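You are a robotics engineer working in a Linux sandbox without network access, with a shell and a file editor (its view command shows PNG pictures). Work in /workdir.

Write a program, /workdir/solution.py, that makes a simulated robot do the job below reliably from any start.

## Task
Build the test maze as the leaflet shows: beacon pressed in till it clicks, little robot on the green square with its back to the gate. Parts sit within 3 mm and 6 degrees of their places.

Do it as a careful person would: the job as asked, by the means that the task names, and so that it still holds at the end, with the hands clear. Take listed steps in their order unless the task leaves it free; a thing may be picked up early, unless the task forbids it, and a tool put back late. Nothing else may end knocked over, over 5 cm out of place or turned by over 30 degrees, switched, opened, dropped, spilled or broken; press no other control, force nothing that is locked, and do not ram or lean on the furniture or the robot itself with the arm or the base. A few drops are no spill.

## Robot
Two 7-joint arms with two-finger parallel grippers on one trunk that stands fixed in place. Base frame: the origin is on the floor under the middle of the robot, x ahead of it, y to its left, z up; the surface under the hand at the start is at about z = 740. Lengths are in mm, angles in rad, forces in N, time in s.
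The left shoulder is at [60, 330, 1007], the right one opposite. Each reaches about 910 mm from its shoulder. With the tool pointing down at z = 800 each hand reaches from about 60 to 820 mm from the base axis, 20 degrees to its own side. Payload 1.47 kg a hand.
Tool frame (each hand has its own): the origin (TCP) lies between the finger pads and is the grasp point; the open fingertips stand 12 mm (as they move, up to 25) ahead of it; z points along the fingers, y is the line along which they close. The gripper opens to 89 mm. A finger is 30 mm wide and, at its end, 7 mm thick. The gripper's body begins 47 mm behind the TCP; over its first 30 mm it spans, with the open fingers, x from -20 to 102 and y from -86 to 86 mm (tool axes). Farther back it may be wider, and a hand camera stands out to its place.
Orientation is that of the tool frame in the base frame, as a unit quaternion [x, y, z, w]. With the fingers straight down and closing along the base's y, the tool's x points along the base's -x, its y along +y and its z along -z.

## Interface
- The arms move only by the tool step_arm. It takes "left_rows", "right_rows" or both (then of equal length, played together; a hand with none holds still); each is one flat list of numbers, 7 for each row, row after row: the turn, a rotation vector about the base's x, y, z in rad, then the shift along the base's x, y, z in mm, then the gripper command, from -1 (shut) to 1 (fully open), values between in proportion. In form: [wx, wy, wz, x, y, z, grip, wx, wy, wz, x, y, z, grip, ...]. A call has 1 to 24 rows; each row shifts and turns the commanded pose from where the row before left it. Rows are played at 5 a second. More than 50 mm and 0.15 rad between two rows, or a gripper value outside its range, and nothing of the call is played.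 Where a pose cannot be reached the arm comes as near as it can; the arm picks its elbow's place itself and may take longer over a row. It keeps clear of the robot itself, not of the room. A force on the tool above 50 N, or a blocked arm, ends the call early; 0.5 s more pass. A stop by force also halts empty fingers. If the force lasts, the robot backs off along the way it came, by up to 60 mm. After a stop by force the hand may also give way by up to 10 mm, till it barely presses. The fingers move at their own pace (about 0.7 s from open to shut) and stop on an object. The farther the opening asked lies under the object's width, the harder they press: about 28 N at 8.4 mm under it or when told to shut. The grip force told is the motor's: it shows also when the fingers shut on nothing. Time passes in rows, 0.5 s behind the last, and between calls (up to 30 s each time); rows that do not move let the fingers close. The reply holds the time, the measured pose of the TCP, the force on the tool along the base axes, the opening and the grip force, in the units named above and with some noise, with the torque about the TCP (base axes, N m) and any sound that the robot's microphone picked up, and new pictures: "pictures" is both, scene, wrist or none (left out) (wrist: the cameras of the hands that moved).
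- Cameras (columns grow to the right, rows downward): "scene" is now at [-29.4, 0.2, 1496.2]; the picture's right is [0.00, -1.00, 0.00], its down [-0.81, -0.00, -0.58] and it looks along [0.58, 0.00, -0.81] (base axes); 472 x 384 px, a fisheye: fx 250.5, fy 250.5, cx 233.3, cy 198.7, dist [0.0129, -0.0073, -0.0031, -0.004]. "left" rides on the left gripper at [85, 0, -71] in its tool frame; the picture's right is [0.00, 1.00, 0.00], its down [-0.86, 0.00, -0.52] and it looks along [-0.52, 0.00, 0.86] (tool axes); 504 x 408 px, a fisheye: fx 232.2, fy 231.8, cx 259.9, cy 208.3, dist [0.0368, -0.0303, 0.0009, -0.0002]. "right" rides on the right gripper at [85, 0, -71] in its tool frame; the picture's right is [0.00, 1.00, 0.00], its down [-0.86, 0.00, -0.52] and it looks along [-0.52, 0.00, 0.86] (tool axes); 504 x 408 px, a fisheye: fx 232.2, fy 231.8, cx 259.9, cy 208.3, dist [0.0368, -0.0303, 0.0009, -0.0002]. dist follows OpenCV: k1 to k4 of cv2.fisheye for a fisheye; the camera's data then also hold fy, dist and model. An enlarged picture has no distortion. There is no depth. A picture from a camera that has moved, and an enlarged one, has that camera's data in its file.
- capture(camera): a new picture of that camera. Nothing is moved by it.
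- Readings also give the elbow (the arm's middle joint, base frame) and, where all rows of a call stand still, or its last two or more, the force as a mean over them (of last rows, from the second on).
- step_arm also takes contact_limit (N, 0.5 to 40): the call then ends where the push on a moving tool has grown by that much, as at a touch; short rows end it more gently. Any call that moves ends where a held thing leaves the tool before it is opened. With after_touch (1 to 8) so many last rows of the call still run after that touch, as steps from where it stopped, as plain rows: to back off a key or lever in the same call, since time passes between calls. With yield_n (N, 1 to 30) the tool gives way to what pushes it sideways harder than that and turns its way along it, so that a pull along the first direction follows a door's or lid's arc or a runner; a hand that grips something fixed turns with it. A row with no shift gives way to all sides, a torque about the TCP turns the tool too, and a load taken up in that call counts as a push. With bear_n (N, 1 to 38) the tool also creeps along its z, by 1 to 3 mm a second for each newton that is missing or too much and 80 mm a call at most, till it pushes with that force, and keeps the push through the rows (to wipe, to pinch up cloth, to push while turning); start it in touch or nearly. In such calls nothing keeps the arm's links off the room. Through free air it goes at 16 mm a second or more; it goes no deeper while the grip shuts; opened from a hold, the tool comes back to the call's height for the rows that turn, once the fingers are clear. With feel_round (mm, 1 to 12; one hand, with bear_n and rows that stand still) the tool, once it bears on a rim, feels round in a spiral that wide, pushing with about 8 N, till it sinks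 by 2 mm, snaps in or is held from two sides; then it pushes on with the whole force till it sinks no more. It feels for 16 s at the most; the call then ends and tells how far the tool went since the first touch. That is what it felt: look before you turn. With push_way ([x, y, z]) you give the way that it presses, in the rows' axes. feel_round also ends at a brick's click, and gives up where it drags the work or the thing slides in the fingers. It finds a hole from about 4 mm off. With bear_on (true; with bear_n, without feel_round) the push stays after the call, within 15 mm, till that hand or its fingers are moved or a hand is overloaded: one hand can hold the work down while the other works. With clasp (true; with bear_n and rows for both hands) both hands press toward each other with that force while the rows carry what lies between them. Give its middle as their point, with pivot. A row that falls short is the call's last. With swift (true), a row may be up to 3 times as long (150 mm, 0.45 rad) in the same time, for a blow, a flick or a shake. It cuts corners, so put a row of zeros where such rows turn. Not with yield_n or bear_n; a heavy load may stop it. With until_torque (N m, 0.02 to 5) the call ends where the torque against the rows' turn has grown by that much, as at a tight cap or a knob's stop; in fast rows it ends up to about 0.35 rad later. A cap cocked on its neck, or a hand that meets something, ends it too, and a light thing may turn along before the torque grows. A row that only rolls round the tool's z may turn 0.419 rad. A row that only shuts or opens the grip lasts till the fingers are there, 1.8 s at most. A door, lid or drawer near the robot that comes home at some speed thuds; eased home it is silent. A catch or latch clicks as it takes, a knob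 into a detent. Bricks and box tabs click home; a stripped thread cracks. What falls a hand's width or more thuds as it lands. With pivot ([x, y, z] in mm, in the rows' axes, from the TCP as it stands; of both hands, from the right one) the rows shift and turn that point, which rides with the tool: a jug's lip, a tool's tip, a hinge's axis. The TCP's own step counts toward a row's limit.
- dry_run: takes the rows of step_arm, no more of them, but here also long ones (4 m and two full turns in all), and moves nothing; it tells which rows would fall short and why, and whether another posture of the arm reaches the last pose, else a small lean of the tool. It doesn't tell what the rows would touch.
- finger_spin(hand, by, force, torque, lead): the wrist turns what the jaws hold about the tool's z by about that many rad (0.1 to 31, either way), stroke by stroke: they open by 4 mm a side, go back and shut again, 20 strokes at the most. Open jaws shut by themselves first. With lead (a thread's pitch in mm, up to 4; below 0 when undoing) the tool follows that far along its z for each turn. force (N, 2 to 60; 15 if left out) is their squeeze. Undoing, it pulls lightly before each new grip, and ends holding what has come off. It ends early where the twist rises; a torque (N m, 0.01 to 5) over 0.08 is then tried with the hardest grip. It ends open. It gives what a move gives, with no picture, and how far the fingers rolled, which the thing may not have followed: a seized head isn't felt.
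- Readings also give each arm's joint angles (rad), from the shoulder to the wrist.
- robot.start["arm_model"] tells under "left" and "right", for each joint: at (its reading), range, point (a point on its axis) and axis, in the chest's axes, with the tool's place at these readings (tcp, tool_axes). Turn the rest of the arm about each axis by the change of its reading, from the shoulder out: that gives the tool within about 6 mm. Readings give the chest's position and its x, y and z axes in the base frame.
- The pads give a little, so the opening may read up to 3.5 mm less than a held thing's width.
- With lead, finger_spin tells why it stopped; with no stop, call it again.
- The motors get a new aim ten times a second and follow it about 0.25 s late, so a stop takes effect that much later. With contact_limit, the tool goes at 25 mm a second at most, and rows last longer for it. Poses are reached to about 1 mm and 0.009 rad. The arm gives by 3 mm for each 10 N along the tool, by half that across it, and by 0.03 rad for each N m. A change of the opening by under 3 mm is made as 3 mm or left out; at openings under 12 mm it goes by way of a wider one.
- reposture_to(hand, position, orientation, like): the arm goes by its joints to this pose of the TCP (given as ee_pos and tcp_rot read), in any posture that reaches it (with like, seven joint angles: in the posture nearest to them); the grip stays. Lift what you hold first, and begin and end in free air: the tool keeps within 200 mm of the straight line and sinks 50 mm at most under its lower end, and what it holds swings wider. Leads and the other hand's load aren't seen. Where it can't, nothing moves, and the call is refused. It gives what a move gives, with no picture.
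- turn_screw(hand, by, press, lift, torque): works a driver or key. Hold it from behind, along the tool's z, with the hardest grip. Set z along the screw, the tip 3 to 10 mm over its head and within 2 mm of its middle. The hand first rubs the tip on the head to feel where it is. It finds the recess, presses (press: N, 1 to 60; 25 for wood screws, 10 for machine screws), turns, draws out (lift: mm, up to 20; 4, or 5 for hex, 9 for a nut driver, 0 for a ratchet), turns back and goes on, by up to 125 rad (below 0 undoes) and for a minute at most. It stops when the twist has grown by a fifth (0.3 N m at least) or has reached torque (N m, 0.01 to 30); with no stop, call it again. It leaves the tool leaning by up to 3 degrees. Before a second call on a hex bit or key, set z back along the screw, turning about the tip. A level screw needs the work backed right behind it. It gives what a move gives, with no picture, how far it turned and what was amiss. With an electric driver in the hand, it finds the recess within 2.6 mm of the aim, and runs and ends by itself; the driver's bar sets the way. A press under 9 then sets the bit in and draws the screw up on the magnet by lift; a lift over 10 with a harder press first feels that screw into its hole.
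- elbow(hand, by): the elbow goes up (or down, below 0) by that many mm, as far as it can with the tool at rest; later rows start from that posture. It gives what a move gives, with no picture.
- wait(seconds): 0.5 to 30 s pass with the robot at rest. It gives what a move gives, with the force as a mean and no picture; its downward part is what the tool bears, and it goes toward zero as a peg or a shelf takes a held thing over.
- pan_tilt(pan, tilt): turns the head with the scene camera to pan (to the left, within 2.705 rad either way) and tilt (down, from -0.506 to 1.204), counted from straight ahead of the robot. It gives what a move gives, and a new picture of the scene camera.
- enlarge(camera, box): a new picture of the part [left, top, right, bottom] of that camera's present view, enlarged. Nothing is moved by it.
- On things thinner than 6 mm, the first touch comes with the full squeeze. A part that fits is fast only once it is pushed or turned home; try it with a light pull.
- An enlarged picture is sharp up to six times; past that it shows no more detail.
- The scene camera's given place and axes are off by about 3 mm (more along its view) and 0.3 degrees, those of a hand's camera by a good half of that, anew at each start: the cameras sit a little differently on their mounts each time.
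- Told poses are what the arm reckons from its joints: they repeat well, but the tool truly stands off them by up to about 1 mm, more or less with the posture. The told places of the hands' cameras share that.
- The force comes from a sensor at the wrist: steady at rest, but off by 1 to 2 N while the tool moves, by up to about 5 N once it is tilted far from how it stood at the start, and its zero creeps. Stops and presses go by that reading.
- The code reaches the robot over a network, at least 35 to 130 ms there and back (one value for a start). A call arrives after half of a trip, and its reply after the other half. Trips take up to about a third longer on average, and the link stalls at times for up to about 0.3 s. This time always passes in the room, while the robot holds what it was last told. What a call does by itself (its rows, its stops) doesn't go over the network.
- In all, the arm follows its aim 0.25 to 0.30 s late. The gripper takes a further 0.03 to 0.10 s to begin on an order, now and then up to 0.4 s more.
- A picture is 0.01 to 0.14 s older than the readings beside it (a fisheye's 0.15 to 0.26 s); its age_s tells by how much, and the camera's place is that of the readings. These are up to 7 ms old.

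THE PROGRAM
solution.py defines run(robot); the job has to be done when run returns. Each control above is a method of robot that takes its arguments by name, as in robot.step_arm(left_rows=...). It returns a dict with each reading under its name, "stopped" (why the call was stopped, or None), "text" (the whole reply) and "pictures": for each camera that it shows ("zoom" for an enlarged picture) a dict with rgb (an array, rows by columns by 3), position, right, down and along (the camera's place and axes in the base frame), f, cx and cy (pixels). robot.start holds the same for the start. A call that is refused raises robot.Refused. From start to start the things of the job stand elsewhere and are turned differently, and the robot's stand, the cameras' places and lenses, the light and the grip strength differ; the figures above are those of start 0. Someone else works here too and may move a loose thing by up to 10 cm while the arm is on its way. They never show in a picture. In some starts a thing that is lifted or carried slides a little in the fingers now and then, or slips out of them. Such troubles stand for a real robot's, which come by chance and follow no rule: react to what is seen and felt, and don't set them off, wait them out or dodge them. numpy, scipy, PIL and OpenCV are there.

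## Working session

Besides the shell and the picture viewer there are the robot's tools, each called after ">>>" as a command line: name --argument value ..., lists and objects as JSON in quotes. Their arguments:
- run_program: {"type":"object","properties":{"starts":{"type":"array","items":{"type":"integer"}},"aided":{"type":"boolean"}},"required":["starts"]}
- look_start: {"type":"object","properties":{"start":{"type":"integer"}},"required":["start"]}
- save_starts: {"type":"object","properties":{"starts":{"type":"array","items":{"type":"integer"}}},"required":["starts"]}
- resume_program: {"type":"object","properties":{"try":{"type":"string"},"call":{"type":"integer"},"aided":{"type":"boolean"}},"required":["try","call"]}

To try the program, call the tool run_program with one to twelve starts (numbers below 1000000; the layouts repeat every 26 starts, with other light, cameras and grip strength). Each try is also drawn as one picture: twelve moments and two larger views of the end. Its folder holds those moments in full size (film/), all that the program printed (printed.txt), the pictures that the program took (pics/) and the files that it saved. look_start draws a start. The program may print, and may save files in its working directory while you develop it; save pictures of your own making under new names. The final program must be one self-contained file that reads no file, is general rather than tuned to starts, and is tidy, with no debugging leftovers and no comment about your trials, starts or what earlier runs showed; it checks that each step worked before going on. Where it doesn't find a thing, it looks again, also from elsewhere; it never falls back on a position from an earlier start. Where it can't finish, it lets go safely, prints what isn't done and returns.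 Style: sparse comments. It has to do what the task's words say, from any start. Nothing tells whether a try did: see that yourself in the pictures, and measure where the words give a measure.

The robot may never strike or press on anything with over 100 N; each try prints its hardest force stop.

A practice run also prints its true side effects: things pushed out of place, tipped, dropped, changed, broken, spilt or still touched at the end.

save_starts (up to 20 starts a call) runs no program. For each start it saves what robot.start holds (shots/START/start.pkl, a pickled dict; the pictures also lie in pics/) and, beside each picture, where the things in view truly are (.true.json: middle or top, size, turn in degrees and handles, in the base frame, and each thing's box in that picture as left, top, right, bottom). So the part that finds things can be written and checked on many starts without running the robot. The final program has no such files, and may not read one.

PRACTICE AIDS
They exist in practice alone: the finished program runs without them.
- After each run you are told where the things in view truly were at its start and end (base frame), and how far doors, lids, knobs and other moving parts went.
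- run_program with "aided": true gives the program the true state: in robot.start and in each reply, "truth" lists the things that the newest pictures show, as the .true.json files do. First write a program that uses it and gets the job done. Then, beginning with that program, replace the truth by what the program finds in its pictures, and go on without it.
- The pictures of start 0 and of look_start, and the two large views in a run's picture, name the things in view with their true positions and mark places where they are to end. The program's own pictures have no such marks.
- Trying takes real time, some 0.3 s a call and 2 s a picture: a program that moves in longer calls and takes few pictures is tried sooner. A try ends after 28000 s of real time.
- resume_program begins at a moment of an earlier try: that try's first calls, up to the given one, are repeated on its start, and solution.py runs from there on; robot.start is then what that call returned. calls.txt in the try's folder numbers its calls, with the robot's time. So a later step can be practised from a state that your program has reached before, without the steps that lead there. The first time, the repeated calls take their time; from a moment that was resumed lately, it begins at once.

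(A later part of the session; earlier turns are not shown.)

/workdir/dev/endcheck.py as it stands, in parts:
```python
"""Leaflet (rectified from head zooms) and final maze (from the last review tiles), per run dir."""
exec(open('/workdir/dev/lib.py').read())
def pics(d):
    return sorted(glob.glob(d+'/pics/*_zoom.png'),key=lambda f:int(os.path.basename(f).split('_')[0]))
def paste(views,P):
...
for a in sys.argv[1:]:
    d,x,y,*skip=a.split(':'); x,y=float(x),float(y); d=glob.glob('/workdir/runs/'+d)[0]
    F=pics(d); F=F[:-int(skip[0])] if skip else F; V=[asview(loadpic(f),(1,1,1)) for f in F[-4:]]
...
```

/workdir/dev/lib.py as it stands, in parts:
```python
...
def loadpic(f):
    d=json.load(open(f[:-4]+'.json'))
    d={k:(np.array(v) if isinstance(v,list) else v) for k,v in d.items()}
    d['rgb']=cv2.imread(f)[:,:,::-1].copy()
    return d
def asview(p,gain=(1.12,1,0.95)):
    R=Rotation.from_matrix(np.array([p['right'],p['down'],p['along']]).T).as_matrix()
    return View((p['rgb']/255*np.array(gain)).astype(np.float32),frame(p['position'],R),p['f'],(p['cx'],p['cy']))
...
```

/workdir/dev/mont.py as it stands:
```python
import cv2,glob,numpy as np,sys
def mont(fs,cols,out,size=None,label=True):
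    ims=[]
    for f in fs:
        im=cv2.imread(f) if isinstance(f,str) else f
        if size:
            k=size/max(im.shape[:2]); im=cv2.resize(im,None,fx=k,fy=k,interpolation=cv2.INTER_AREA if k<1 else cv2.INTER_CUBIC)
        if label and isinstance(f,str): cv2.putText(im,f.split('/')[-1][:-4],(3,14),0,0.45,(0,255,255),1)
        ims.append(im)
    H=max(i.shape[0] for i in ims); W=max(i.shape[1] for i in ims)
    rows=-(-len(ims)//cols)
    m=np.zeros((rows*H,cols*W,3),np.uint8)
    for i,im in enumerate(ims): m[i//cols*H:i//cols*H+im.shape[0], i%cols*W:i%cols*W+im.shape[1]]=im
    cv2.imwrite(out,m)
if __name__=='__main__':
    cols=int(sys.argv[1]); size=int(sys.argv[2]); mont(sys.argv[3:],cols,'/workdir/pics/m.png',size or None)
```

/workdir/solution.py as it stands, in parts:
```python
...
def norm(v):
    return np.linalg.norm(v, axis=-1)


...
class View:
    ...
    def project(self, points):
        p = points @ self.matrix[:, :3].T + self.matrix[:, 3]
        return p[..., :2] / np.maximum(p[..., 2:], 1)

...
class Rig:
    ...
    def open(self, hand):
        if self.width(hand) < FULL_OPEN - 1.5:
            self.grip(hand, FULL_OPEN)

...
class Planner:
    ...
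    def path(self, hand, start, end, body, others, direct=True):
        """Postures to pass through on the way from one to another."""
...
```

>>> run_program --starts '[1032,1033,1034,1035,1036,1037,1038,1039,1040,1041,1042,1043]'

```text
start 1032: the program ran to its end; ended at 864 s after 539 calls; force stops 0; side effects: none; picture: runs/061_start1032/film.png
truly, at the start (base frame, mm): maze post middle [575.0, 534.0, 763.0], turned 132.0 degrees; maze post middle [734.0, 357.0, 763.0], turned 169.0 degrees; maze post middle [704.0, 514.0, 763.0], turned 52.0 degrees; maze post middle [384.0, 311.0, 763.0], turned 79.0 degrees; maze post middle [791.0, 294.0, 763.0], turned 177.0 degrees; maze post middle [755.0, 427.0, 763.0], turned 152.0 degrees; maze wall middle [455.0, -218.0, 763.0], turned -154.0 degrees; maze wall middle [570.0, -356.0, 758.0], turned -168.0 degrees; maze wall middle [353.0, 25.0, 758.0], turned -78.0 degrees; maze wall middle [419.0, -301.0, 758.0], turned 85.0 degrees; maze wall middle [650.0, -209.0, 766.0], turned 170.0 degrees; maze wall middle [780.0, -175.0, 758.0], turned 94.0 degrees; green gate middle [580.0, -168.0, 758.0], turned -174.0 degrees; little robot middle [566.0, 478.0, 766.0], turned -92.0 degrees; beacon middle [352.0, 116.0, 752.0], turned -123.0 degrees; wall holder middle [615.0, -250.0, 747.0], turned -90.0 degrees
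truly, at the end (base frame, mm): maze post middle [574.0, 134.0, 768.0], turned 90.0 degrees; maze post middle [658.0, 50.0, 768.0], turned 180.0 degrees; maze post middle [658.0, 134.0, 768.0], turned 0.0 degrees; maze post middle [574.0, -34.0, 768.0], turned -1.0 degrees; maze post middle [658.0, -34.0, 768.0], turned -180.0 degrees; maze post middle [574.0, 50.0, 768.0], turned -179.0 degrees; maze wall middle [532.0, 133.0, 773.0], turned 0.0 degrees; maze wall middle [659.0, -76.0, 773.0], turned -90.0 degrees; maze wall middle [659.0, 175.0, 773.0], turned -90.0 degrees; maze wall middle [575.0, 8.0, 773.0], turned 90.0 degrees; maze wall middle [659.0, 92.0, 773.0], turned -90.0 degrees; maze wall middle [617.0, 51.0, 773.0], turned 0.0 degrees; green gate middle [490.0, 176.0, 773.0], turned -90.0 degrees; little robot middle [534.0, 176.0, 781.0], turned -90.0 degrees; beacon middle [700.0, 176.0, 781.0], turned -25.0 degrees
The beacon slipped out.

start 1033: the program ran to its end; ended at 856 s after 512 calls; force stops 0; side effects: none; picture: runs/061_start1033/film.png
truly, at the start (base frame, mm): maze post middle [693.0, 420.0, 763.0], turned 24.0 degrees; maze post middle [439.0, 178.0, 763.0], turned 158.0 degrees; maze post middle [516.0, 245.0, 763.0], turned 18.0 degrees; maze post middle [541.0, 344.0, 763.0], turned -78.0 degrees; maze post middle [411.0, 122.0, 763.0], turned -90.0 degrees; maze post middle [615.0, 156.0, 763.0], turned -138.0 degrees; maze wall middle [730.0, -488.0, 758.0], turned 29.0 degrees; maze wall middle [446.0, -27.0, 758.0], turned 158.0 degrees; maze wall middle [456.0, -145.0, 758.0], turned -56.0 degrees; maze wall middle [601.0, -426.0, 762.0], turned 80.0 degrees; maze wall middle [426.0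, -392.0, 758.0], turned 166.0 degrees; maze wall middle [399.0, -211.0, 758.0], turned -75.0 degrees; green gate middle [745.0, -273.0, 758.0], turned 176.0 degrees; little robot middle [908.0, 171.0, 766.0], turned 127.0 degrees; beacon middle [485.0, 367.0, 752.0], turned 82.0 degrees; post holder middle [650.0, 250.0, 748.0], turned -90.0 degrees
truly, at the end (base frame, mm): maze post middle [624.0, 34.0, 768.0], turned 0.0 degrees; maze post middle [708.0, -50.0, 768.0], turned 90.0 degrees; maze post middle [624.0, -50.0, 768.0], turned 1.0 degrees; maze post middle [708.0, 34.0, 768.0], turned -90.0 degrees; maze post middle [708.0, -134.0, 768.0], turned 90.0 degrees; maze post middle [624.0, -134.0, 768.0], turned -90.0 degrees; maze wall middle [708.0, -176.0, 773.0], turned 90.0 degrees; maze wall middle [709.0, 76.0, 773.0], turned -90.0 degrees; maze wall middle [583.0, 34.0, 773.0], turned 0.0 degrees; maze wall middle [625.0, -92.0, 773.0], turned 90.0 degrees; maze wall middle [666.0, -50.0, 773.0], turned 0.0 degrees; maze wall middle [709.0, -8.0, 773.0], turned -90.0 degrees; green gate middle [540.0, 76.0, 773.0], turned -90.0 degrees; little robot middle [583.0, 77.0, 781.0], turned -90.0 degrees; beacon middle [750.0, 76.0, 781.0], turned 180.0 degrees

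start 1034: the program ran to its end; ended at 917 s after 546 calls; force stops 0; side effects: none; picture: runs/061_start1034/film.png
truly, at the start (base frame, mm): maze post middle [418.0, 224.0, 763.0], turned 151.0 degrees; maze post middle [341.0, 34.0, 763.0], turned 99.0 degrees; maze post middle [575.0, 448.0, 763.0], turned 71.0 degrees; maze post middle [753.0, 216.0, 763.0], turned 58.0 degrees; maze post middle [416.0, 316.0, 763.0], turned 133.0 degrees; maze post middle [610.0, 224.0, 763.0], turned 22.0 degrees; maze wall middle [389.0, -142.0, 758.0], turned 64.0 degrees; maze wall middle [650.0, -416.0, 758.0], turned 31.0 degrees; maze wall middle [383.0, -42.0, 758.0], turned 143.0 degrees; maze wall middle [384.0, -245.0, 758.0], turned -102.0 degrees; maze wall middle [427.0, -336.0, 758.0], turned -104.0 degrees; maze wall middle [858.0, -327.0, 758.0], turned -60.0 degrees; green gate middle [890.0, -232.0, 758.0], turned -153.0 degrees; little robot middle [500.0, 464.0, 766.0], turned -110.0 degrees; beacon middle [767.0, 372.0, 752.0], turned 1.0 degrees; wall holder middle [615.0, -300.0, 747.0], turned -90.0 degrees
truly, at the end (base frame, mm): maze post middle [574.0, 0.0, 768.0], turned -180.0 degrees; maze post middle [658.0, -84.0, 768.0], turned -90.0 degrees; maze post middle [574.0, 84.0, 768.0], turned 90.0 degrees; maze post middle [574.0, -84.0, 768.0], turned 0.0 degrees; maze post middle [658.0, 84.0, 768.0], turned -90.0 degrees; maze post middle [658.0, 0.0, 768.0], turned 90.0 degrees; maze wall middle [533.0, 84.0, 773.0], turned 180.0 degrees; maze wall middle [575.0, -42.0, 773.0], turned 90.0 degrees; maze wall middle [659.0, 41.0, 773.0], turned -90.0 degrees; maze wall middle [658.0, 125.0, 773.0], turned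 -90.0 degrees; maze wall middle [659.0, -125.0, 773.0], turned -90.0 degrees; maze wall middle [617.0, 0.0, 773.0], turned -180.0 degrees; green gate middle [490.0, 126.0, 773.0], turned -90.0 degrees; little robot middle [533.0, 126.0, 781.0], turned -90.0 degrees; beacon middle [700.0, 126.0, 781.0], turned 157.0 degrees

start 1035: the program ran to its end; ended at 888 s after 548 calls; force stops 0; side effects: none; picture: runs/061_start1035/film.png
truly, at the start (base frame, mm): maze post middle [515.0, 308.0, 763.0], turned 161.0 degrees; maze post middle [825.0, 228.0, 763.0], turned -140.0 degrees; maze post middle [700.0, 351.0, 763.0], turned 37.0 degrees; maze post middle [597.0, 359.0, 763.0], turned -170.0 degrees; maze post middle [740.0, 145.0, 763.0], turned 17.0 degrees; maze post middle [736.0, 194.0, 763.0], turned -98.0 degrees; maze wall middle [315.0, -321.0, 758.0], turned 3.0 degrees; maze wall middle [794.0, -397.0, 758.0], turned 95.0 degrees; maze wall middle [460.0, -352.0, 758.0], turned 66.0 degrees; maze wall middle [855.0, -370.0, 758.0], turned -175.0 degrees; maze wall middle [454.0, -510.0, 758.0], turned -96.0 degrees; maze wall middle [633.0, -463.0, 763.0], turned 133.0 degrees; green gate middle [348.0, -239.0, 758.0], turned 76.0 degrees; little robot middle [496.0, 389.0, 766.0], turned 30.0 degrees; beacon middle [422.0, 301.0, 752.0], turned 57.0 degrees; wall holder middle [615.0, -400.0, 747.0], turned -90.0 degrees
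truly, at the end (base frame, mm): maze post middle [658.0, -100.0, 768.0], turned 180.0 degrees; maze post middle [658.0, -16.0, 768.0], turned 0.0 degrees; maze post middle [574.0, -16.0, 768.0], turned 180.0 degrees; maze post middle [658.0, -184.0, 768.0], turned 0.0 degrees; maze post middle [574.0, -184.0, 768.0], turned 180.0 degrees; maze wall middle [658.0, 26.0, 773.0], turned -90.0 degrees; maze wall middle [617.0, -100.0, 773.0], turned 0.0 degrees; maze wall middle [533.0, -16.0, 773.0], turned 0.0 degrees; maze wall middle [659.0, -59.0, 773.0], turned -90.0 degrees; maze wall middle [659.0, -226.0, 773.0], turned 90.0 degrees; maze wall middle [575.0, -143.0, 773.0], turned -90.0 degrees; green gate middle [490.0, 26.0, 773.0], turned 90.0 degrees; little robot middle [533.0, 26.0, 781.0], turned -90.0 degrees; beacon middle [700.0, 26.0, 781.0], turned -178.0 degrees

start 1036: the program ran to its end; ended at 1148 s after 696 calls; force stops 0; side effects: none; picture: runs/061_start1036/film.png
truly, at the start (base frame, mm): maze post middle [828.0, 340.0, 763.0], turned -2.0 degrees; maze post middle [375.0, 101.0, 763.0], turned -174.0 degrees; maze post middle [578.0, 273.0, 763.0], turned 90.0 degrees; maze post middle [337.0, 426.0, 763.0], turned -60.0 degrees; maze post middle [516.0, 483.0, 763.0], turned -34.0 degrees; maze post middle [659.0, 443.0, 763.0], turned 175.0 degrees; maze wall middle [781.0, -349.0, 758.0], turned -113.0 degrees; maze wall middle [525.0, -315.0, 763.0], turned 144.0 degrees; maze wall middle [404.0, 24.0, 758.0], turned -109.0 degrees; maze wall middle [832.0, -235.0, 758.0], turned -68.0 degrees; maze wall middle [602.0, -395.0, 758.0], turned -43.0 degrees; maze wall middle [619.0, -186.0, 763.0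], turned -140.0 degrees; green gate middle [345.0, -105.0, 758.0], turned 119.0 degrees; little robot middle [406.0, 334.0, 766.0], turned 43.0 degrees; beacon middle [388.0, 196.0, 752.0], turned -112.0 degrees; wall holder middle [615.0, -250.0, 747.0], turned -90.0 degrees
truly, at the end (base frame, mm): maze post middle [658.0, 50.0, 768.0], turned 0.0 degrees; maze post middle [658.0, -34.0, 768.0], turned 90.0 degrees; maze post middle [574.0, -34.0, 768.0], turned 180.0 degrees; maze post middle [574.0, 50.0, 768.0], turned 0.0 degrees; maze post middle [574.0, 134.0, 768.0], turned -90.0 degrees; maze post middle [658.0, 134.0, 768.0], turned -180.0 degrees; maze wall middle [532.0, 134.0, 773.0], turned -180.0 degrees; maze wall middle [616.0, 50.0, 773.0], turned 180.0 degrees; maze wall middle [659.0, 92.0, 773.0], turned -90.0 degrees; maze wall middle [574.0, 8.0, 773.0], turned -89.0 degrees; maze wall middle [658.0, -76.0, 773.0], turned 90.0 degrees; maze wall middle [658.0, 176.0, 773.0], turned -90.0 degrees; green gate middle [490.0, 176.0, 773.0], turned -90.0 degrees; little robot middle [533.0, 176.0, 781.0], turned -90.0 degrees; beacon middle [700.0, 176.0, 781.0], turned -178.0 degrees
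The wall does not go in.

start 1037: the program ran to its end; ended at 1408 s after 823 calls; force stops 0; side effects: none; picture: runs/061_start1037/film.png
truly, at the start (base frame, mm): maze post middle [556.0, 338.0, 763.0], turned -123.0 degrees; maze post middle [615.0, 482.0, 763.0], turned -111.0 degrees; maze post middle [483.0, 186.0, 763.0], turned 2.0 degrees; maze post middle [484.0, 241.0, 763.0], turned -26.0 degrees; maze post middle [842.0, 358.0, 763.0], turned 71.0 degrees; maze post middle [847.0, 320.0, 763.0], turned 157.0 degrees; maze wall middle [463.0, -250.0, 758.0], turned -18.0 degrees; maze wall middle [535.0, -58.0, 758.0], turned -163.0 degrees; maze wall middle [882.0, -130.0, 758.0], turned 80.0 degrees; maze wall middle [736.0, -122.0, 758.0], turned 174.0 degrees; maze wall middle [491.0, 32.0, 758.0], turned -44.0 degrees; maze wall middle [732.0, -324.0, 758.0], turned -66.0 degrees; green gate middle [659.0, -123.0, 745.0], turned -23.0 degrees; little robot middle [494.0, 114.0, 766.0], turned 72.0 degrees; beacon middle [447.0, 336.0, 752.0], turned -69.0 degrees; post holder middle [700.0, 400.0, 748.0], turned -90.0 degrees
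truly, at the end (base frame, mm): maze post middle [674.0, 100.0, 768.0], turned 180.0 degrees; maze post middle [674.0, 184.0, 768.0], turned -90.0 degrees; maze post middle [674.0, 16.0, 768.0], turned 0.0 degrees; maze post middle [758.0, 16.0, 768.0], turned -180.0 degrees; maze post middle [758.0, 184.0, 768.0], turned 90.0 degrees; maze post middle [758.0, 100.0, 768.0], turned -90.0 degrees; maze wall middle [759.0, -26.0, 773.0], turned -90.0 degrees; maze wall middle [633.0, 184.0, 773.0], turned -180.0 degrees; maze wall middle [717.0, 100.0, 773.0], turned 0.0 degrees; maze wall middle [758.0, 226.0, 773.0], turned 90.0 degrees; maze wall middle [759.0, 141.0, 773.0], turned -90.0 degrees; maze wall middle [675.0, 58.0, 773.0], turned 90.0 degrees; green gate middle [590.0, 225.0, 773.0], turned 90.0 degrees; little robot middle [633.0, 225.0, 781.0], turned -90.0 degrees; beacon middle [800.0, 226.0, 781.0], turned -150.0 degrees
The post slipped out.
The grasp of the post at [828, 411, 752] failed.
The post slipped out.
The fingers met something at the gate at [658, -124, 741].
No way was found to bring a gate.

start 1038: the program ran to its end; ended at 967 s after 594 calls; force stops 0; side effects: none; picture: runs/061_start1038/film.png
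truly, at the start (base frame, mm): maze post middle [443.0, -109.0, 763.0], turned 148.0 degrees; maze post middle [751.0, 281.0, 763.0], turned 79.0 degrees; maze post middle [435.0, 105.0, 763.0], turned 70.0 degrees; maze post middle [473.0, 338.0, 763.0], turned 118.0 degrees; maze post middle [526.0, 105.0, 763.0], turned 144.0 degrees; maze post middle [673.0, 340.0, 763.0], turned 161.0 degrees; maze wall middle [323.0, -281.0, 758.0], turned 173.0 degrees; maze wall middle [594.0, -322.0, 758.0], turned -170.0 degrees; maze wall middle [867.0, -344.0, 758.0], turned -175.0 degrees; maze wall middle [429.0, -333.0, 758.0], turned -60.0 degrees; maze wall middle [628.0, -553.0, 758.0], turned 6.0 degrees; maze wall middle [828.0, -432.0, 758.0], turned -8.0 degrees; green gate middle [677.0, -340.0, 764.0], turned 98.0 degrees; little robot middle [572.0, 344.0, 766.0], turned 161.0 degrees; beacon middle [802.0, 207.0, 752.0], turned -93.0 degrees; post holder middle [600.0, 200.0, 748.0], turned -90.0 degrees
truly, at the end (base frame, mm): maze post middle [658.0, -184.0, 768.0], turned -180.0 degrees; maze post middle [574.0, -100.0, 768.0], turned -90.0 degrees; maze post middle [574.0, -184.0, 768.0], turned 0.0 degrees; maze post middle [658.0, -16.0, 768.0], turned 0.0 degrees; maze post middle [658.0, -100.0, 768.0], turned 91.0 degrees; maze post middle [574.0, -16.0, 768.0], turned -180.0 degrees; maze wall middle [658.0, 25.0, 773.0], turned -90.0 degrees; maze wall middle [533.0, -16.0, 773.0], turned -180.0 degrees; maze wall middle [616.0, -101.0, 773.0], turned -180.0 degrees; maze wall middle [658.0, -58.0, 773.0], turned -91.0 degrees; maze wall middle [658.0, -226.0, 773.0], turned 90.0 degrees; maze wall middle [574.0, -142.0, 773.0], turned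 90.0 degrees; green gate middle [490.0, 26.0, 773.0], turned 90.0 degrees; little robot middle [533.0, 26.0, 781.0], turned -90.0 degrees; beacon middle [700.0, 26.0, 781.0], turned -158.0 degrees
The post slipped out.

start 1039: the program ran to its end; ended at 959 s after 618 calls; force stops 0; side effects: none; picture: runs/061_start1039/film.png
truly, at the start (base frame, mm): maze post middle [419.0, 144.0, 763.0], turned 157.0 degrees; maze post middle [427.0, 253.0, 763.0], turned 153.0 degrees; maze post middle [406.0, 181.0, 763.0], turned -116.0 degrees; maze post middle [522.0, 426.0, 763.0], turned -17.0 degrees; maze post middle [637.0, 445.0, 763.0], turned 31.0 degrees; maze post middle [333.0, 356.0, 763.0], turned 105.0 degrees; maze wall middle [442.0, 49.0, 758.0], turned -131.0 degrees; maze wall middle [336.0, -142.0, 758.0], turned -131.0 degrees; maze wall middle [869.0, -335.0, 758.0], turned -43.0 degrees; maze wall middle [839.0, -219.0, 758.0], turned -2.0 degrees; maze wall middle [761.0, -353.0, 758.0], turned 167.0 degrees; maze wall middle [787.0, -101.0, 758.0], turned -90.0 degrees; green gate middle [281.0, -112.0, 758.0], turned 92.0 degrees; little robot middle [837.0, 350.0, 766.0], turned 22.0 degrees; beacon middle [649.0, 283.0, 752.0], turned -173.0 degrees; post holder middle [600.0, 350.0, 748.0], turned -90.0 degrees
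truly, at the end (base frame, mm): maze post middle [658.0, -34.0, 768.0], turned 0.0 degrees; maze post middle [658.0, 50.0, 768.0], turned -90.0 degrees; maze post middle [574.0, -34.0, 768.0], turned 180.0 degrees; maze post middle [658.0, 134.0, 768.0], turned -90.0 degrees; maze post middle [574.0, 134.0, 768.0], turned 0.0 degrees; maze post middle [574.0, 50.0, 768.0], turned 0.0 degrees; maze wall middle [659.0, 175.0, 773.0], turned 90.0 degrees; maze wall middle [659.0, 91.0, 773.0], turned -90.0 degrees; maze wall middle [573.0, 8.0, 773.0], turned 90.0 degrees; maze wall middle [533.0, 134.0, 773.0], turned 0.0 degrees; maze wall middle [658.0, -76.0, 773.0], turned -90.0 degrees; maze wall middle [617.0, 50.0, 773.0], turned 180.0 degrees; green gate middle [491.0, 176.0, 773.0], turned 90.0 degrees; little robot middle [533.0, 175.0, 781.0], turned -90.0 degrees; beacon middle [700.0, 176.0, 781.0], turned -157.0 degrees

start 1040: the program ran to its end; ended at 899 s after 563 calls; force stops 0; side effects: none; picture: runs/061_start1040/film.png
truly, at the start (base frame, mm): maze post middle [413.0, 236.0, 763.0], turned 91.0 degrees; maze post middle [562.0, 420.0, 763.0], turned -31.0 degrees; maze post middle [638.0, 397.0, 763.0], turned -11.0 degrees; maze post middle [707.0, 224.0, 763.0], turned 160.0 degrees; maze post middle [746.0, 238.0, 763.0], turned -23.0 degrees; maze post middle [439.0, 303.0, 763.0], turned 137.0 degrees; maze wall middle [389.0, -220.0, 758.0], turned 60.0 degrees; maze wall middle [698.0, -238.0, 763.0], turned -59.0 degrees; maze wall middle [874.0, -180.0, 758.0], turned 118.0 degrees; maze wall middle [480.0, -211.0, 758.0], turned 35.0 degrees; maze wall middle [376.0, -325.0, 758.0], turned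 87.0 degrees; maze wall middle [786.0, -277.0, 758.0], turned -78.0 degrees; green gate middle [464.0, -304.0, 758.0], turned -93.0 degrees; little robot middle [530.0, 497.0, 766.0], turned 47.0 degrees; beacon middle [435.0, 416.0, 752.0], turned -176.0 degrees; post holder middle [600.0, 300.0, 748.0], turned -90.0 degrees
truly, at the end (base frame, mm): maze post middle [574.0, -84.0, 768.0], turned 0.0 degrees; maze post middle [574.0, 84.0, 768.0], turned 0.0 degrees; maze post middle [658.0, 84.0, 768.0], turned 0.0 degrees; maze post middle [658.0, -84.0, 768.0], turned 180.0 degrees; maze post middle [658.0, 0.0, 768.0], turned 0.0 degrees; maze post middle [574.0, 0.0, 768.0], turned -180.0 degrees; maze wall middle [658.0, 42.0, 773.0], turned 90.0 degrees; maze wall middle [658.0, 125.0, 773.0], turned 89.0 degrees; maze wall middle [617.0, 0.0, 773.0], turned 180.0 degrees; maze wall middle [533.0, 84.0, 773.0], turned 0.0 degrees; maze wall middle [658.0, -126.0, 773.0], turned -90.0 degrees; maze wall middle [575.0, -42.0, 773.0], turned -90.0 degrees; green gate middle [490.0, 126.0, 773.0], turned -90.0 degrees; little robot middle [533.0, 125.0, 781.0], turned -90.0 degrees; beacon middle [700.0, 126.0, 781.0], turned 90.0 degrees

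start 1041: the program ran to its end; ended at 987 s after 605 calls; force stops 0; side effects: none; picture: runs/061_start1041/film.png
truly, at the start (base frame, mm): maze post middle [748.0, 246.0, 763.0], turned 142.0 degrees; maze post middle [675.0, 217.0, 763.0], turned 169.0 degrees; maze post middle [642.0, 451.0, 763.0], turned 90.0 degrees; maze post middle [447.0, 315.0, 763.0], turned -40.0 degrees; maze post middle [555.0, 427.0, 763.0], turned 101.0 degrees; maze post middle [600.0, 421.0, 763.0], turned 86.0 degrees; maze wall middle [418.0, 63.0, 758.0], turned -100.0 degrees; maze wall middle [367.0, -252.0, 758.0], turned -115.0 degrees; maze wall middle [552.0, -223.0, 758.0], turned 159.0 degrees; maze wall middle [721.0, -432.0, 758.0], turned 73.0 degrees; maze wall middle [895.0, -265.0, 758.0], turned -113.0 degrees; maze wall middle [748.0, -223.0, 762.0], turned 74.0 degrees; green gate middle [534.0, -372.0, 745.0], turned -175.0 degrees; little robot middle [401.0, 368.0, 766.0], turned -82.0 degrees; beacon middle [557.0, 203.0, 752.0], turned 88.0 degrees; post holder middle [600.0, 300.0, 748.0], turned -90.0 degrees
truly, at the end (base frame, mm): maze post middle [574.0, -84.0, 768.0], turned 180.0 degrees; maze post middle [658.0, -84.0, 768.0], turned -180.0 degrees; maze post middle [574.0, 84.0, 768.0], turned 90.0 degrees; maze post middle [658.0, 0.0, 768.0], turned 90.0 degrees; maze post middle [658.0, 84.0, 768.0], turned 90.0 degrees; maze post middle [574.0, 0.0, 768.0], turned 90.0 degrees; maze wall middle [658.0, 126.0, 773.0], turned 90.0 degrees; maze wall middle [616.0, -1.0, 773.0], turned 0.0 degrees; maze wall middle [659.0, 42.0, 773.0], turned -90.0 degrees; maze wall middle [659.0, -126.0, 773.0],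 turned -90.0 degrees; maze wall middle [575.0, -43.0, 773.0], turned 90.0 degrees; maze wall middle [533.0, 84.0, 773.0], turned 0.0 degrees; green gate middle [490.0, 126.0, 773.0], turned -90.0 degrees; little robot middle [534.0, 126.0, 781.0], turned -90.0 degrees; beacon middle [700.0, 126.0, 781.0], turned -169.0 degrees
The wall does not go in.

start 1042: the program ran to its end; ended at 1060 s after 618 calls; force stops 0; side effects: none; picture: runs/061_start1042/film.png
truly, at the start (base frame, mm): maze post middle [547.0, 422.0, 763.0], turned 140.0 degrees; maze post middle [655.0, 450.0, 763.0], turned -129.0 degrees; maze post middle [589.0, 395.0, 763.0], turned 64.0 degrees; maze post middle [396.0, 38.0, 763.0], turned -135.0 degrees; maze post middle [608.0, 214.0, 763.0], turned -92.0 degrees; maze post middle [502.0, 425.0, 763.0], turned 134.0 degrees; maze wall middle [439.0, -296.0, 745.0], turned -62.0 degrees; maze wall middle [536.0, -439.0, 758.0], turned -132.0 degrees; maze wall middle [868.0, -225.0, 758.0], turned 136.0 degrees; maze wall middle [368.0, -129.0, 758.0], turned 113.0 degrees; maze wall middle [488.0, -227.0, 758.0], turned 1.0 degrees; maze wall middle [632.0, -384.0, 758.0], turned 170.0 degrees; green gate middle [711.0, -221.0, 758.0], turned -8.0 degrees; little robot middle [338.0, 115.0, 766.0], turned 171.0 degrees; beacon middle [762.0, 351.0, 752.0], turned 24.0 degrees; post holder middle [600.0, 300.0, 748.0], turned -90.0 degrees
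truly, at the end (base frame, mm): maze post middle [574.0, 0.0, 768.0], turned 91.0 degrees; maze post middle [574.0, 84.0, 768.0], turned 180.0 degrees; maze post middle [658.0, 0.0, 768.0], turned 90.0 degrees; maze post middle [658.0, -84.0, 768.0], turned 90.0 degrees; maze post middle [574.0, -84.0, 768.0], turned -90.0 degrees; maze post middle [658.0, 84.0, 768.0], turned 90.0 degrees; maze wall middle [575.0, -42.0, 773.0], turned -90.0 degrees; maze wall middle [658.0, -126.0, 773.0], turned -90.0 degrees; maze wall middle [617.0, 0.0, 773.0], turned 0.0 degrees; maze wall middle [658.0, 126.0, 773.0], turned 90.0 degrees; maze wall middle [659.0, 42.0, 773.0], turned 90.0 degrees; maze wall middle [532.0, 84.0, 773.0], turned -180.0 degrees; green gate middle [490.0, 126.0, 773.0], turned 90.0 degrees; little robot middle [532.0, 125.0, 781.0], turned -90.0 degrees; beacon middle [700.0, 126.0, 781.0], turned -175.0 degrees
The grasp of the wall at [439, -296, 744] failed.

start 1043: the program ran to its end; ended at 895 s after 546 calls; force stops 0; side effects: none; picture: runs/061_start1043/film.png
truly, at the start (base frame, mm): maze post middle [585.0, 247.0, 763.0], turned -76.0 degrees; maze post middle [691.0, 444.0, 763.0], turned -9.0 degrees; maze post middle [545.0, 497.0, 763.0], turned 54.0 degrees; maze post middle [622.0, 264.0, 763.0], turned 31.0 degrees; maze post middle [738.0, 437.0, 763.0], turned -45.0 degrees; maze post middle [469.0, 329.0, 763.0], turned 43.0 degrees; maze wall middle [416.0, -232.0, 758.0], turned -91.0 degrees; maze wall middle [519.0, -380.0, 758.0], turned 52.0 degrees; maze wall middle [637.0, -313.0, 763.0], turned -138.0 degrees; maze wall middle [584.0, -154.0, 758.0], turned 4.0 degrees;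 maze wall middle [893.0, -223.0, 758.0], turned -63.0 degrees; maze wall middle [817.0, -211.0, 764.0], turned 5.0 degrees; green gate middle [413.0, -53.0, 758.0], turned -124.0 degrees; little robot middle [422.0, 149.0, 766.0], turned 167.0 degrees; beacon middle [500.0, 109.0, 752.0], turned 74.0 degrees; wall holder middle [665.0, -250.0, 747.0], turned -90.0 degrees
truly, at the end (base frame, mm): maze post middle [708.0, -34.0, 768.0], turned 180.0 degrees; maze post middle [708.0, 134.0, 768.0], turned 0.0 degrees; maze post middle [624.0, 134.0, 768.0], turned 0.0 degrees; maze post middle [624.0, -34.0, 768.0], turned 90.0 degrees; maze post middle [624.0, 50.0, 768.0], turned -90.0 degrees; maze post middle [708.0, 50.0, 768.0], turned -90.0 degrees; maze wall middle [709.0, 176.0, 773.0], turned -90.0 degrees; maze wall middle [624.0, 8.0, 773.0], turned 90.0 degrees; maze wall middle [709.0, -76.0, 773.0], turned -90.0 degrees; maze wall middle [709.0, 92.0, 773.0], turned -90.0 degrees; maze wall middle [667.0, 50.0, 773.0], turned -180.0 degrees; maze wall middle [582.0, 134.0, 773.0], turned 0.0 degrees; green gate middle [540.0, 176.0, 773.0], turned -90.0 degrees; little robot middle [583.0, 177.0, 781.0], turned -90.0 degrees; beacon middle [750.0, 176.0, 781.0], turned -155.0 degrees
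```

```bash
cd /workdir; export OMP_NUM_THREADS=1; python3 dev/endcheck.py 061_start1035:616:-100 061_start1037:716:100 061_start1041:616:0 061_start1036:616:50 061_start1038:616:-100 061_start1042:616:0; cp pics/m.png pics/m_c.png
cat > dev/gatecheck.py <<'E'
"""Close crops of the seated gate from the last pictures that show it best."""
exec(open('/workdir/dev/lib.py').read())
rows=[]
for a in sys.argv[1:]:
    d,x,y=a.split(':'); x,y=float(x),float(y); d=glob.glob('/workdir/runs/'+d)[0]
    F=sorted(glob.glob(d+'/pics/*_zoom.png'),key=lambda f:int(os.path.basename(f).split('_')[0]))[-10:]
    u,v=np.meshgrid(np.linspace(55,-55,550),np.linspace(22,-22,220))
    P=np.dstack([x-126+v,y+126+u,np.full(u.shape,790.)])
    best=None
    for f in F:
        w=asview(loadpic(f),(1,1,1))
        uv=w.project(P.reshape(-1,3)).reshape(P.shape[:2]+(2,)).astype(np.float32)
        ok=((uv>0).all(2)&(uv<w.size-1).all(2)).mean(); g=norm(P[110,275]-w.eye)/w.focal
        im=cv2.remap(w.image,uv[...,0],uv[...,1],cv2.INTER_LINEAR)
        green=(im[100:120,200:350,1]-im[100:120,200:350,0]).mean()/(im[100:120,200:350,1].mean()+1e-3)
        s=ok*(green>0.15)/g
        if best is None or s>best[0]: best=(s,im)
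    im=best[1]; im=im/(np.percentile(im,98)+1e-3)
    im=np.clip(im**0.8*255,0,255).astype(np.uint8)[:,:,::-1].copy()
    cv2.putText(im,os.path.basename(d),(5,18),0,0.6,(0,255,255),2); rows.append(im)
while len(rows)%2: rows.append(rows[0]*0)
cv2.imwrite('/workdir/pics/gates.png',np.vstack([np.hstack(rows[i:i+2]) for i in range(0,len(rows),2)]))
E
python3 dev/gatecheck.py 060_start1025:616:-100 061_start1037:716:100 061_start1041:616:0 061_start1034:616:0 060_start1031:616:0 061_start1038:616:-100
grep -c -i "heard" runs/061_start1037/calls.txt; cmp solution.py old/solution_060.py && echo same
```

```text
0
same
```

View /workdir/pics/m_c.png

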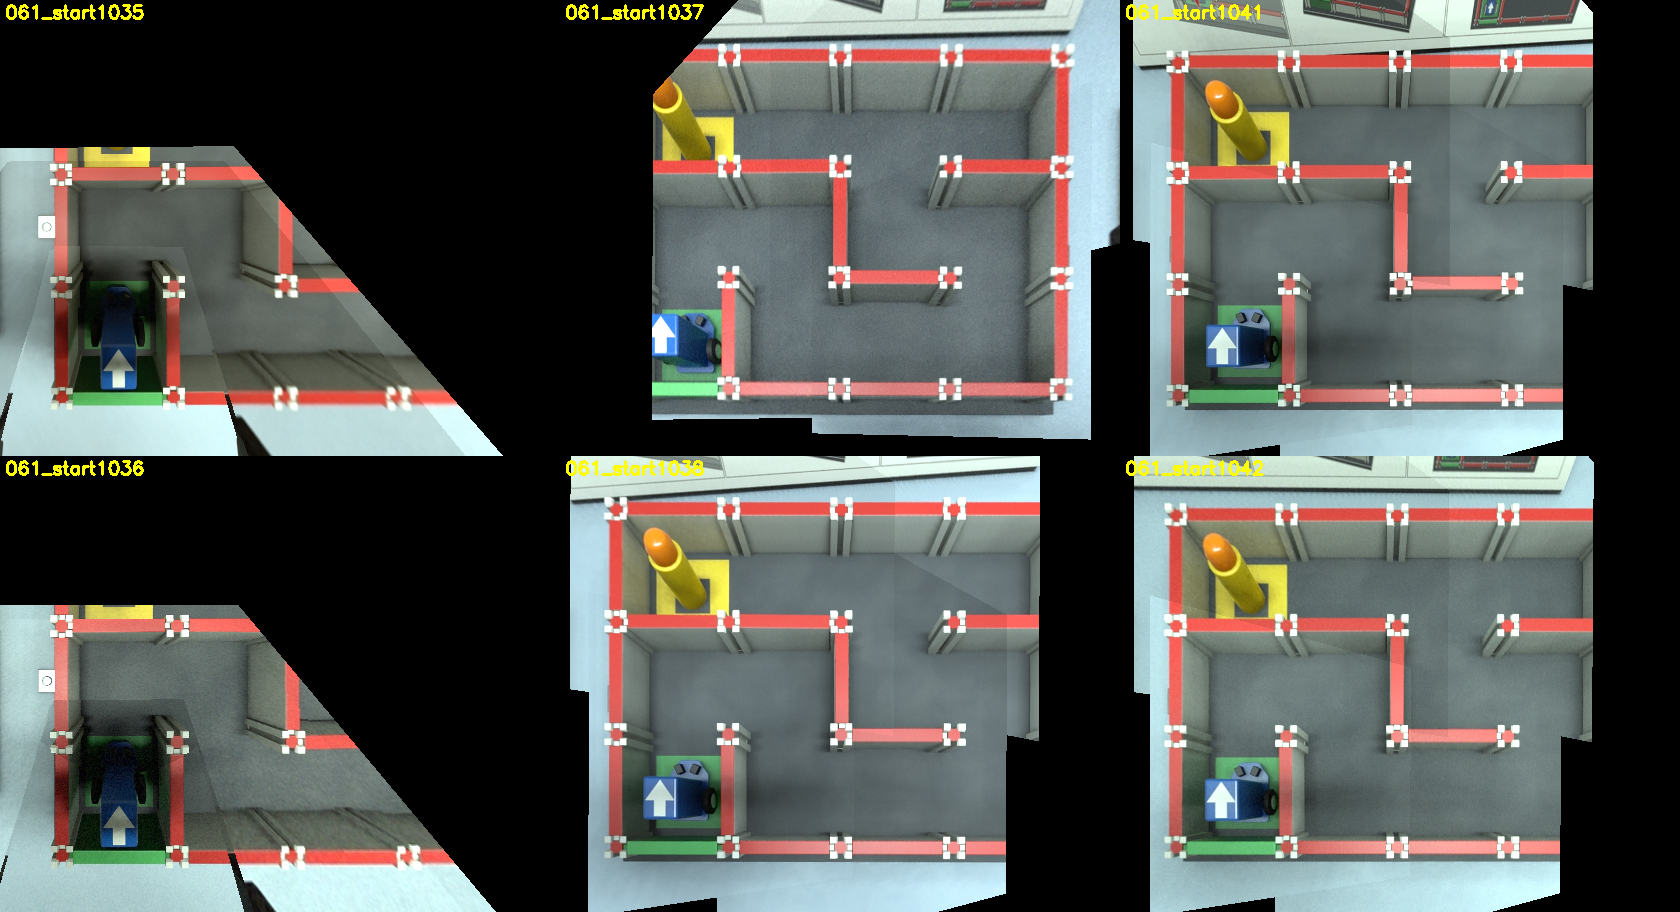

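View /workdir/pics/gates.png

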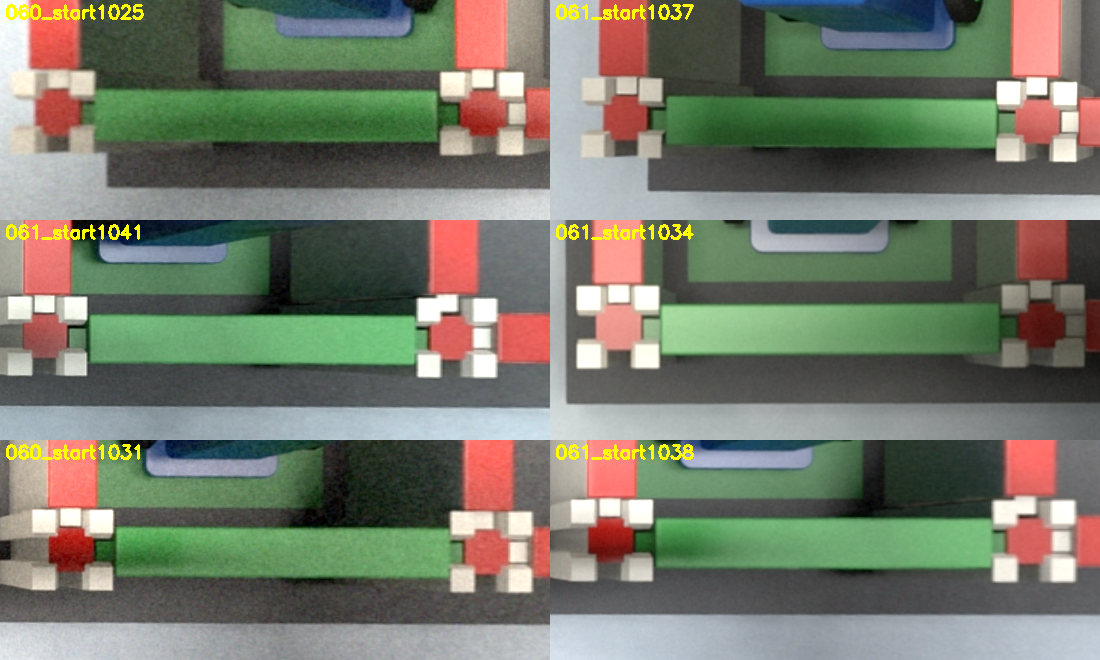

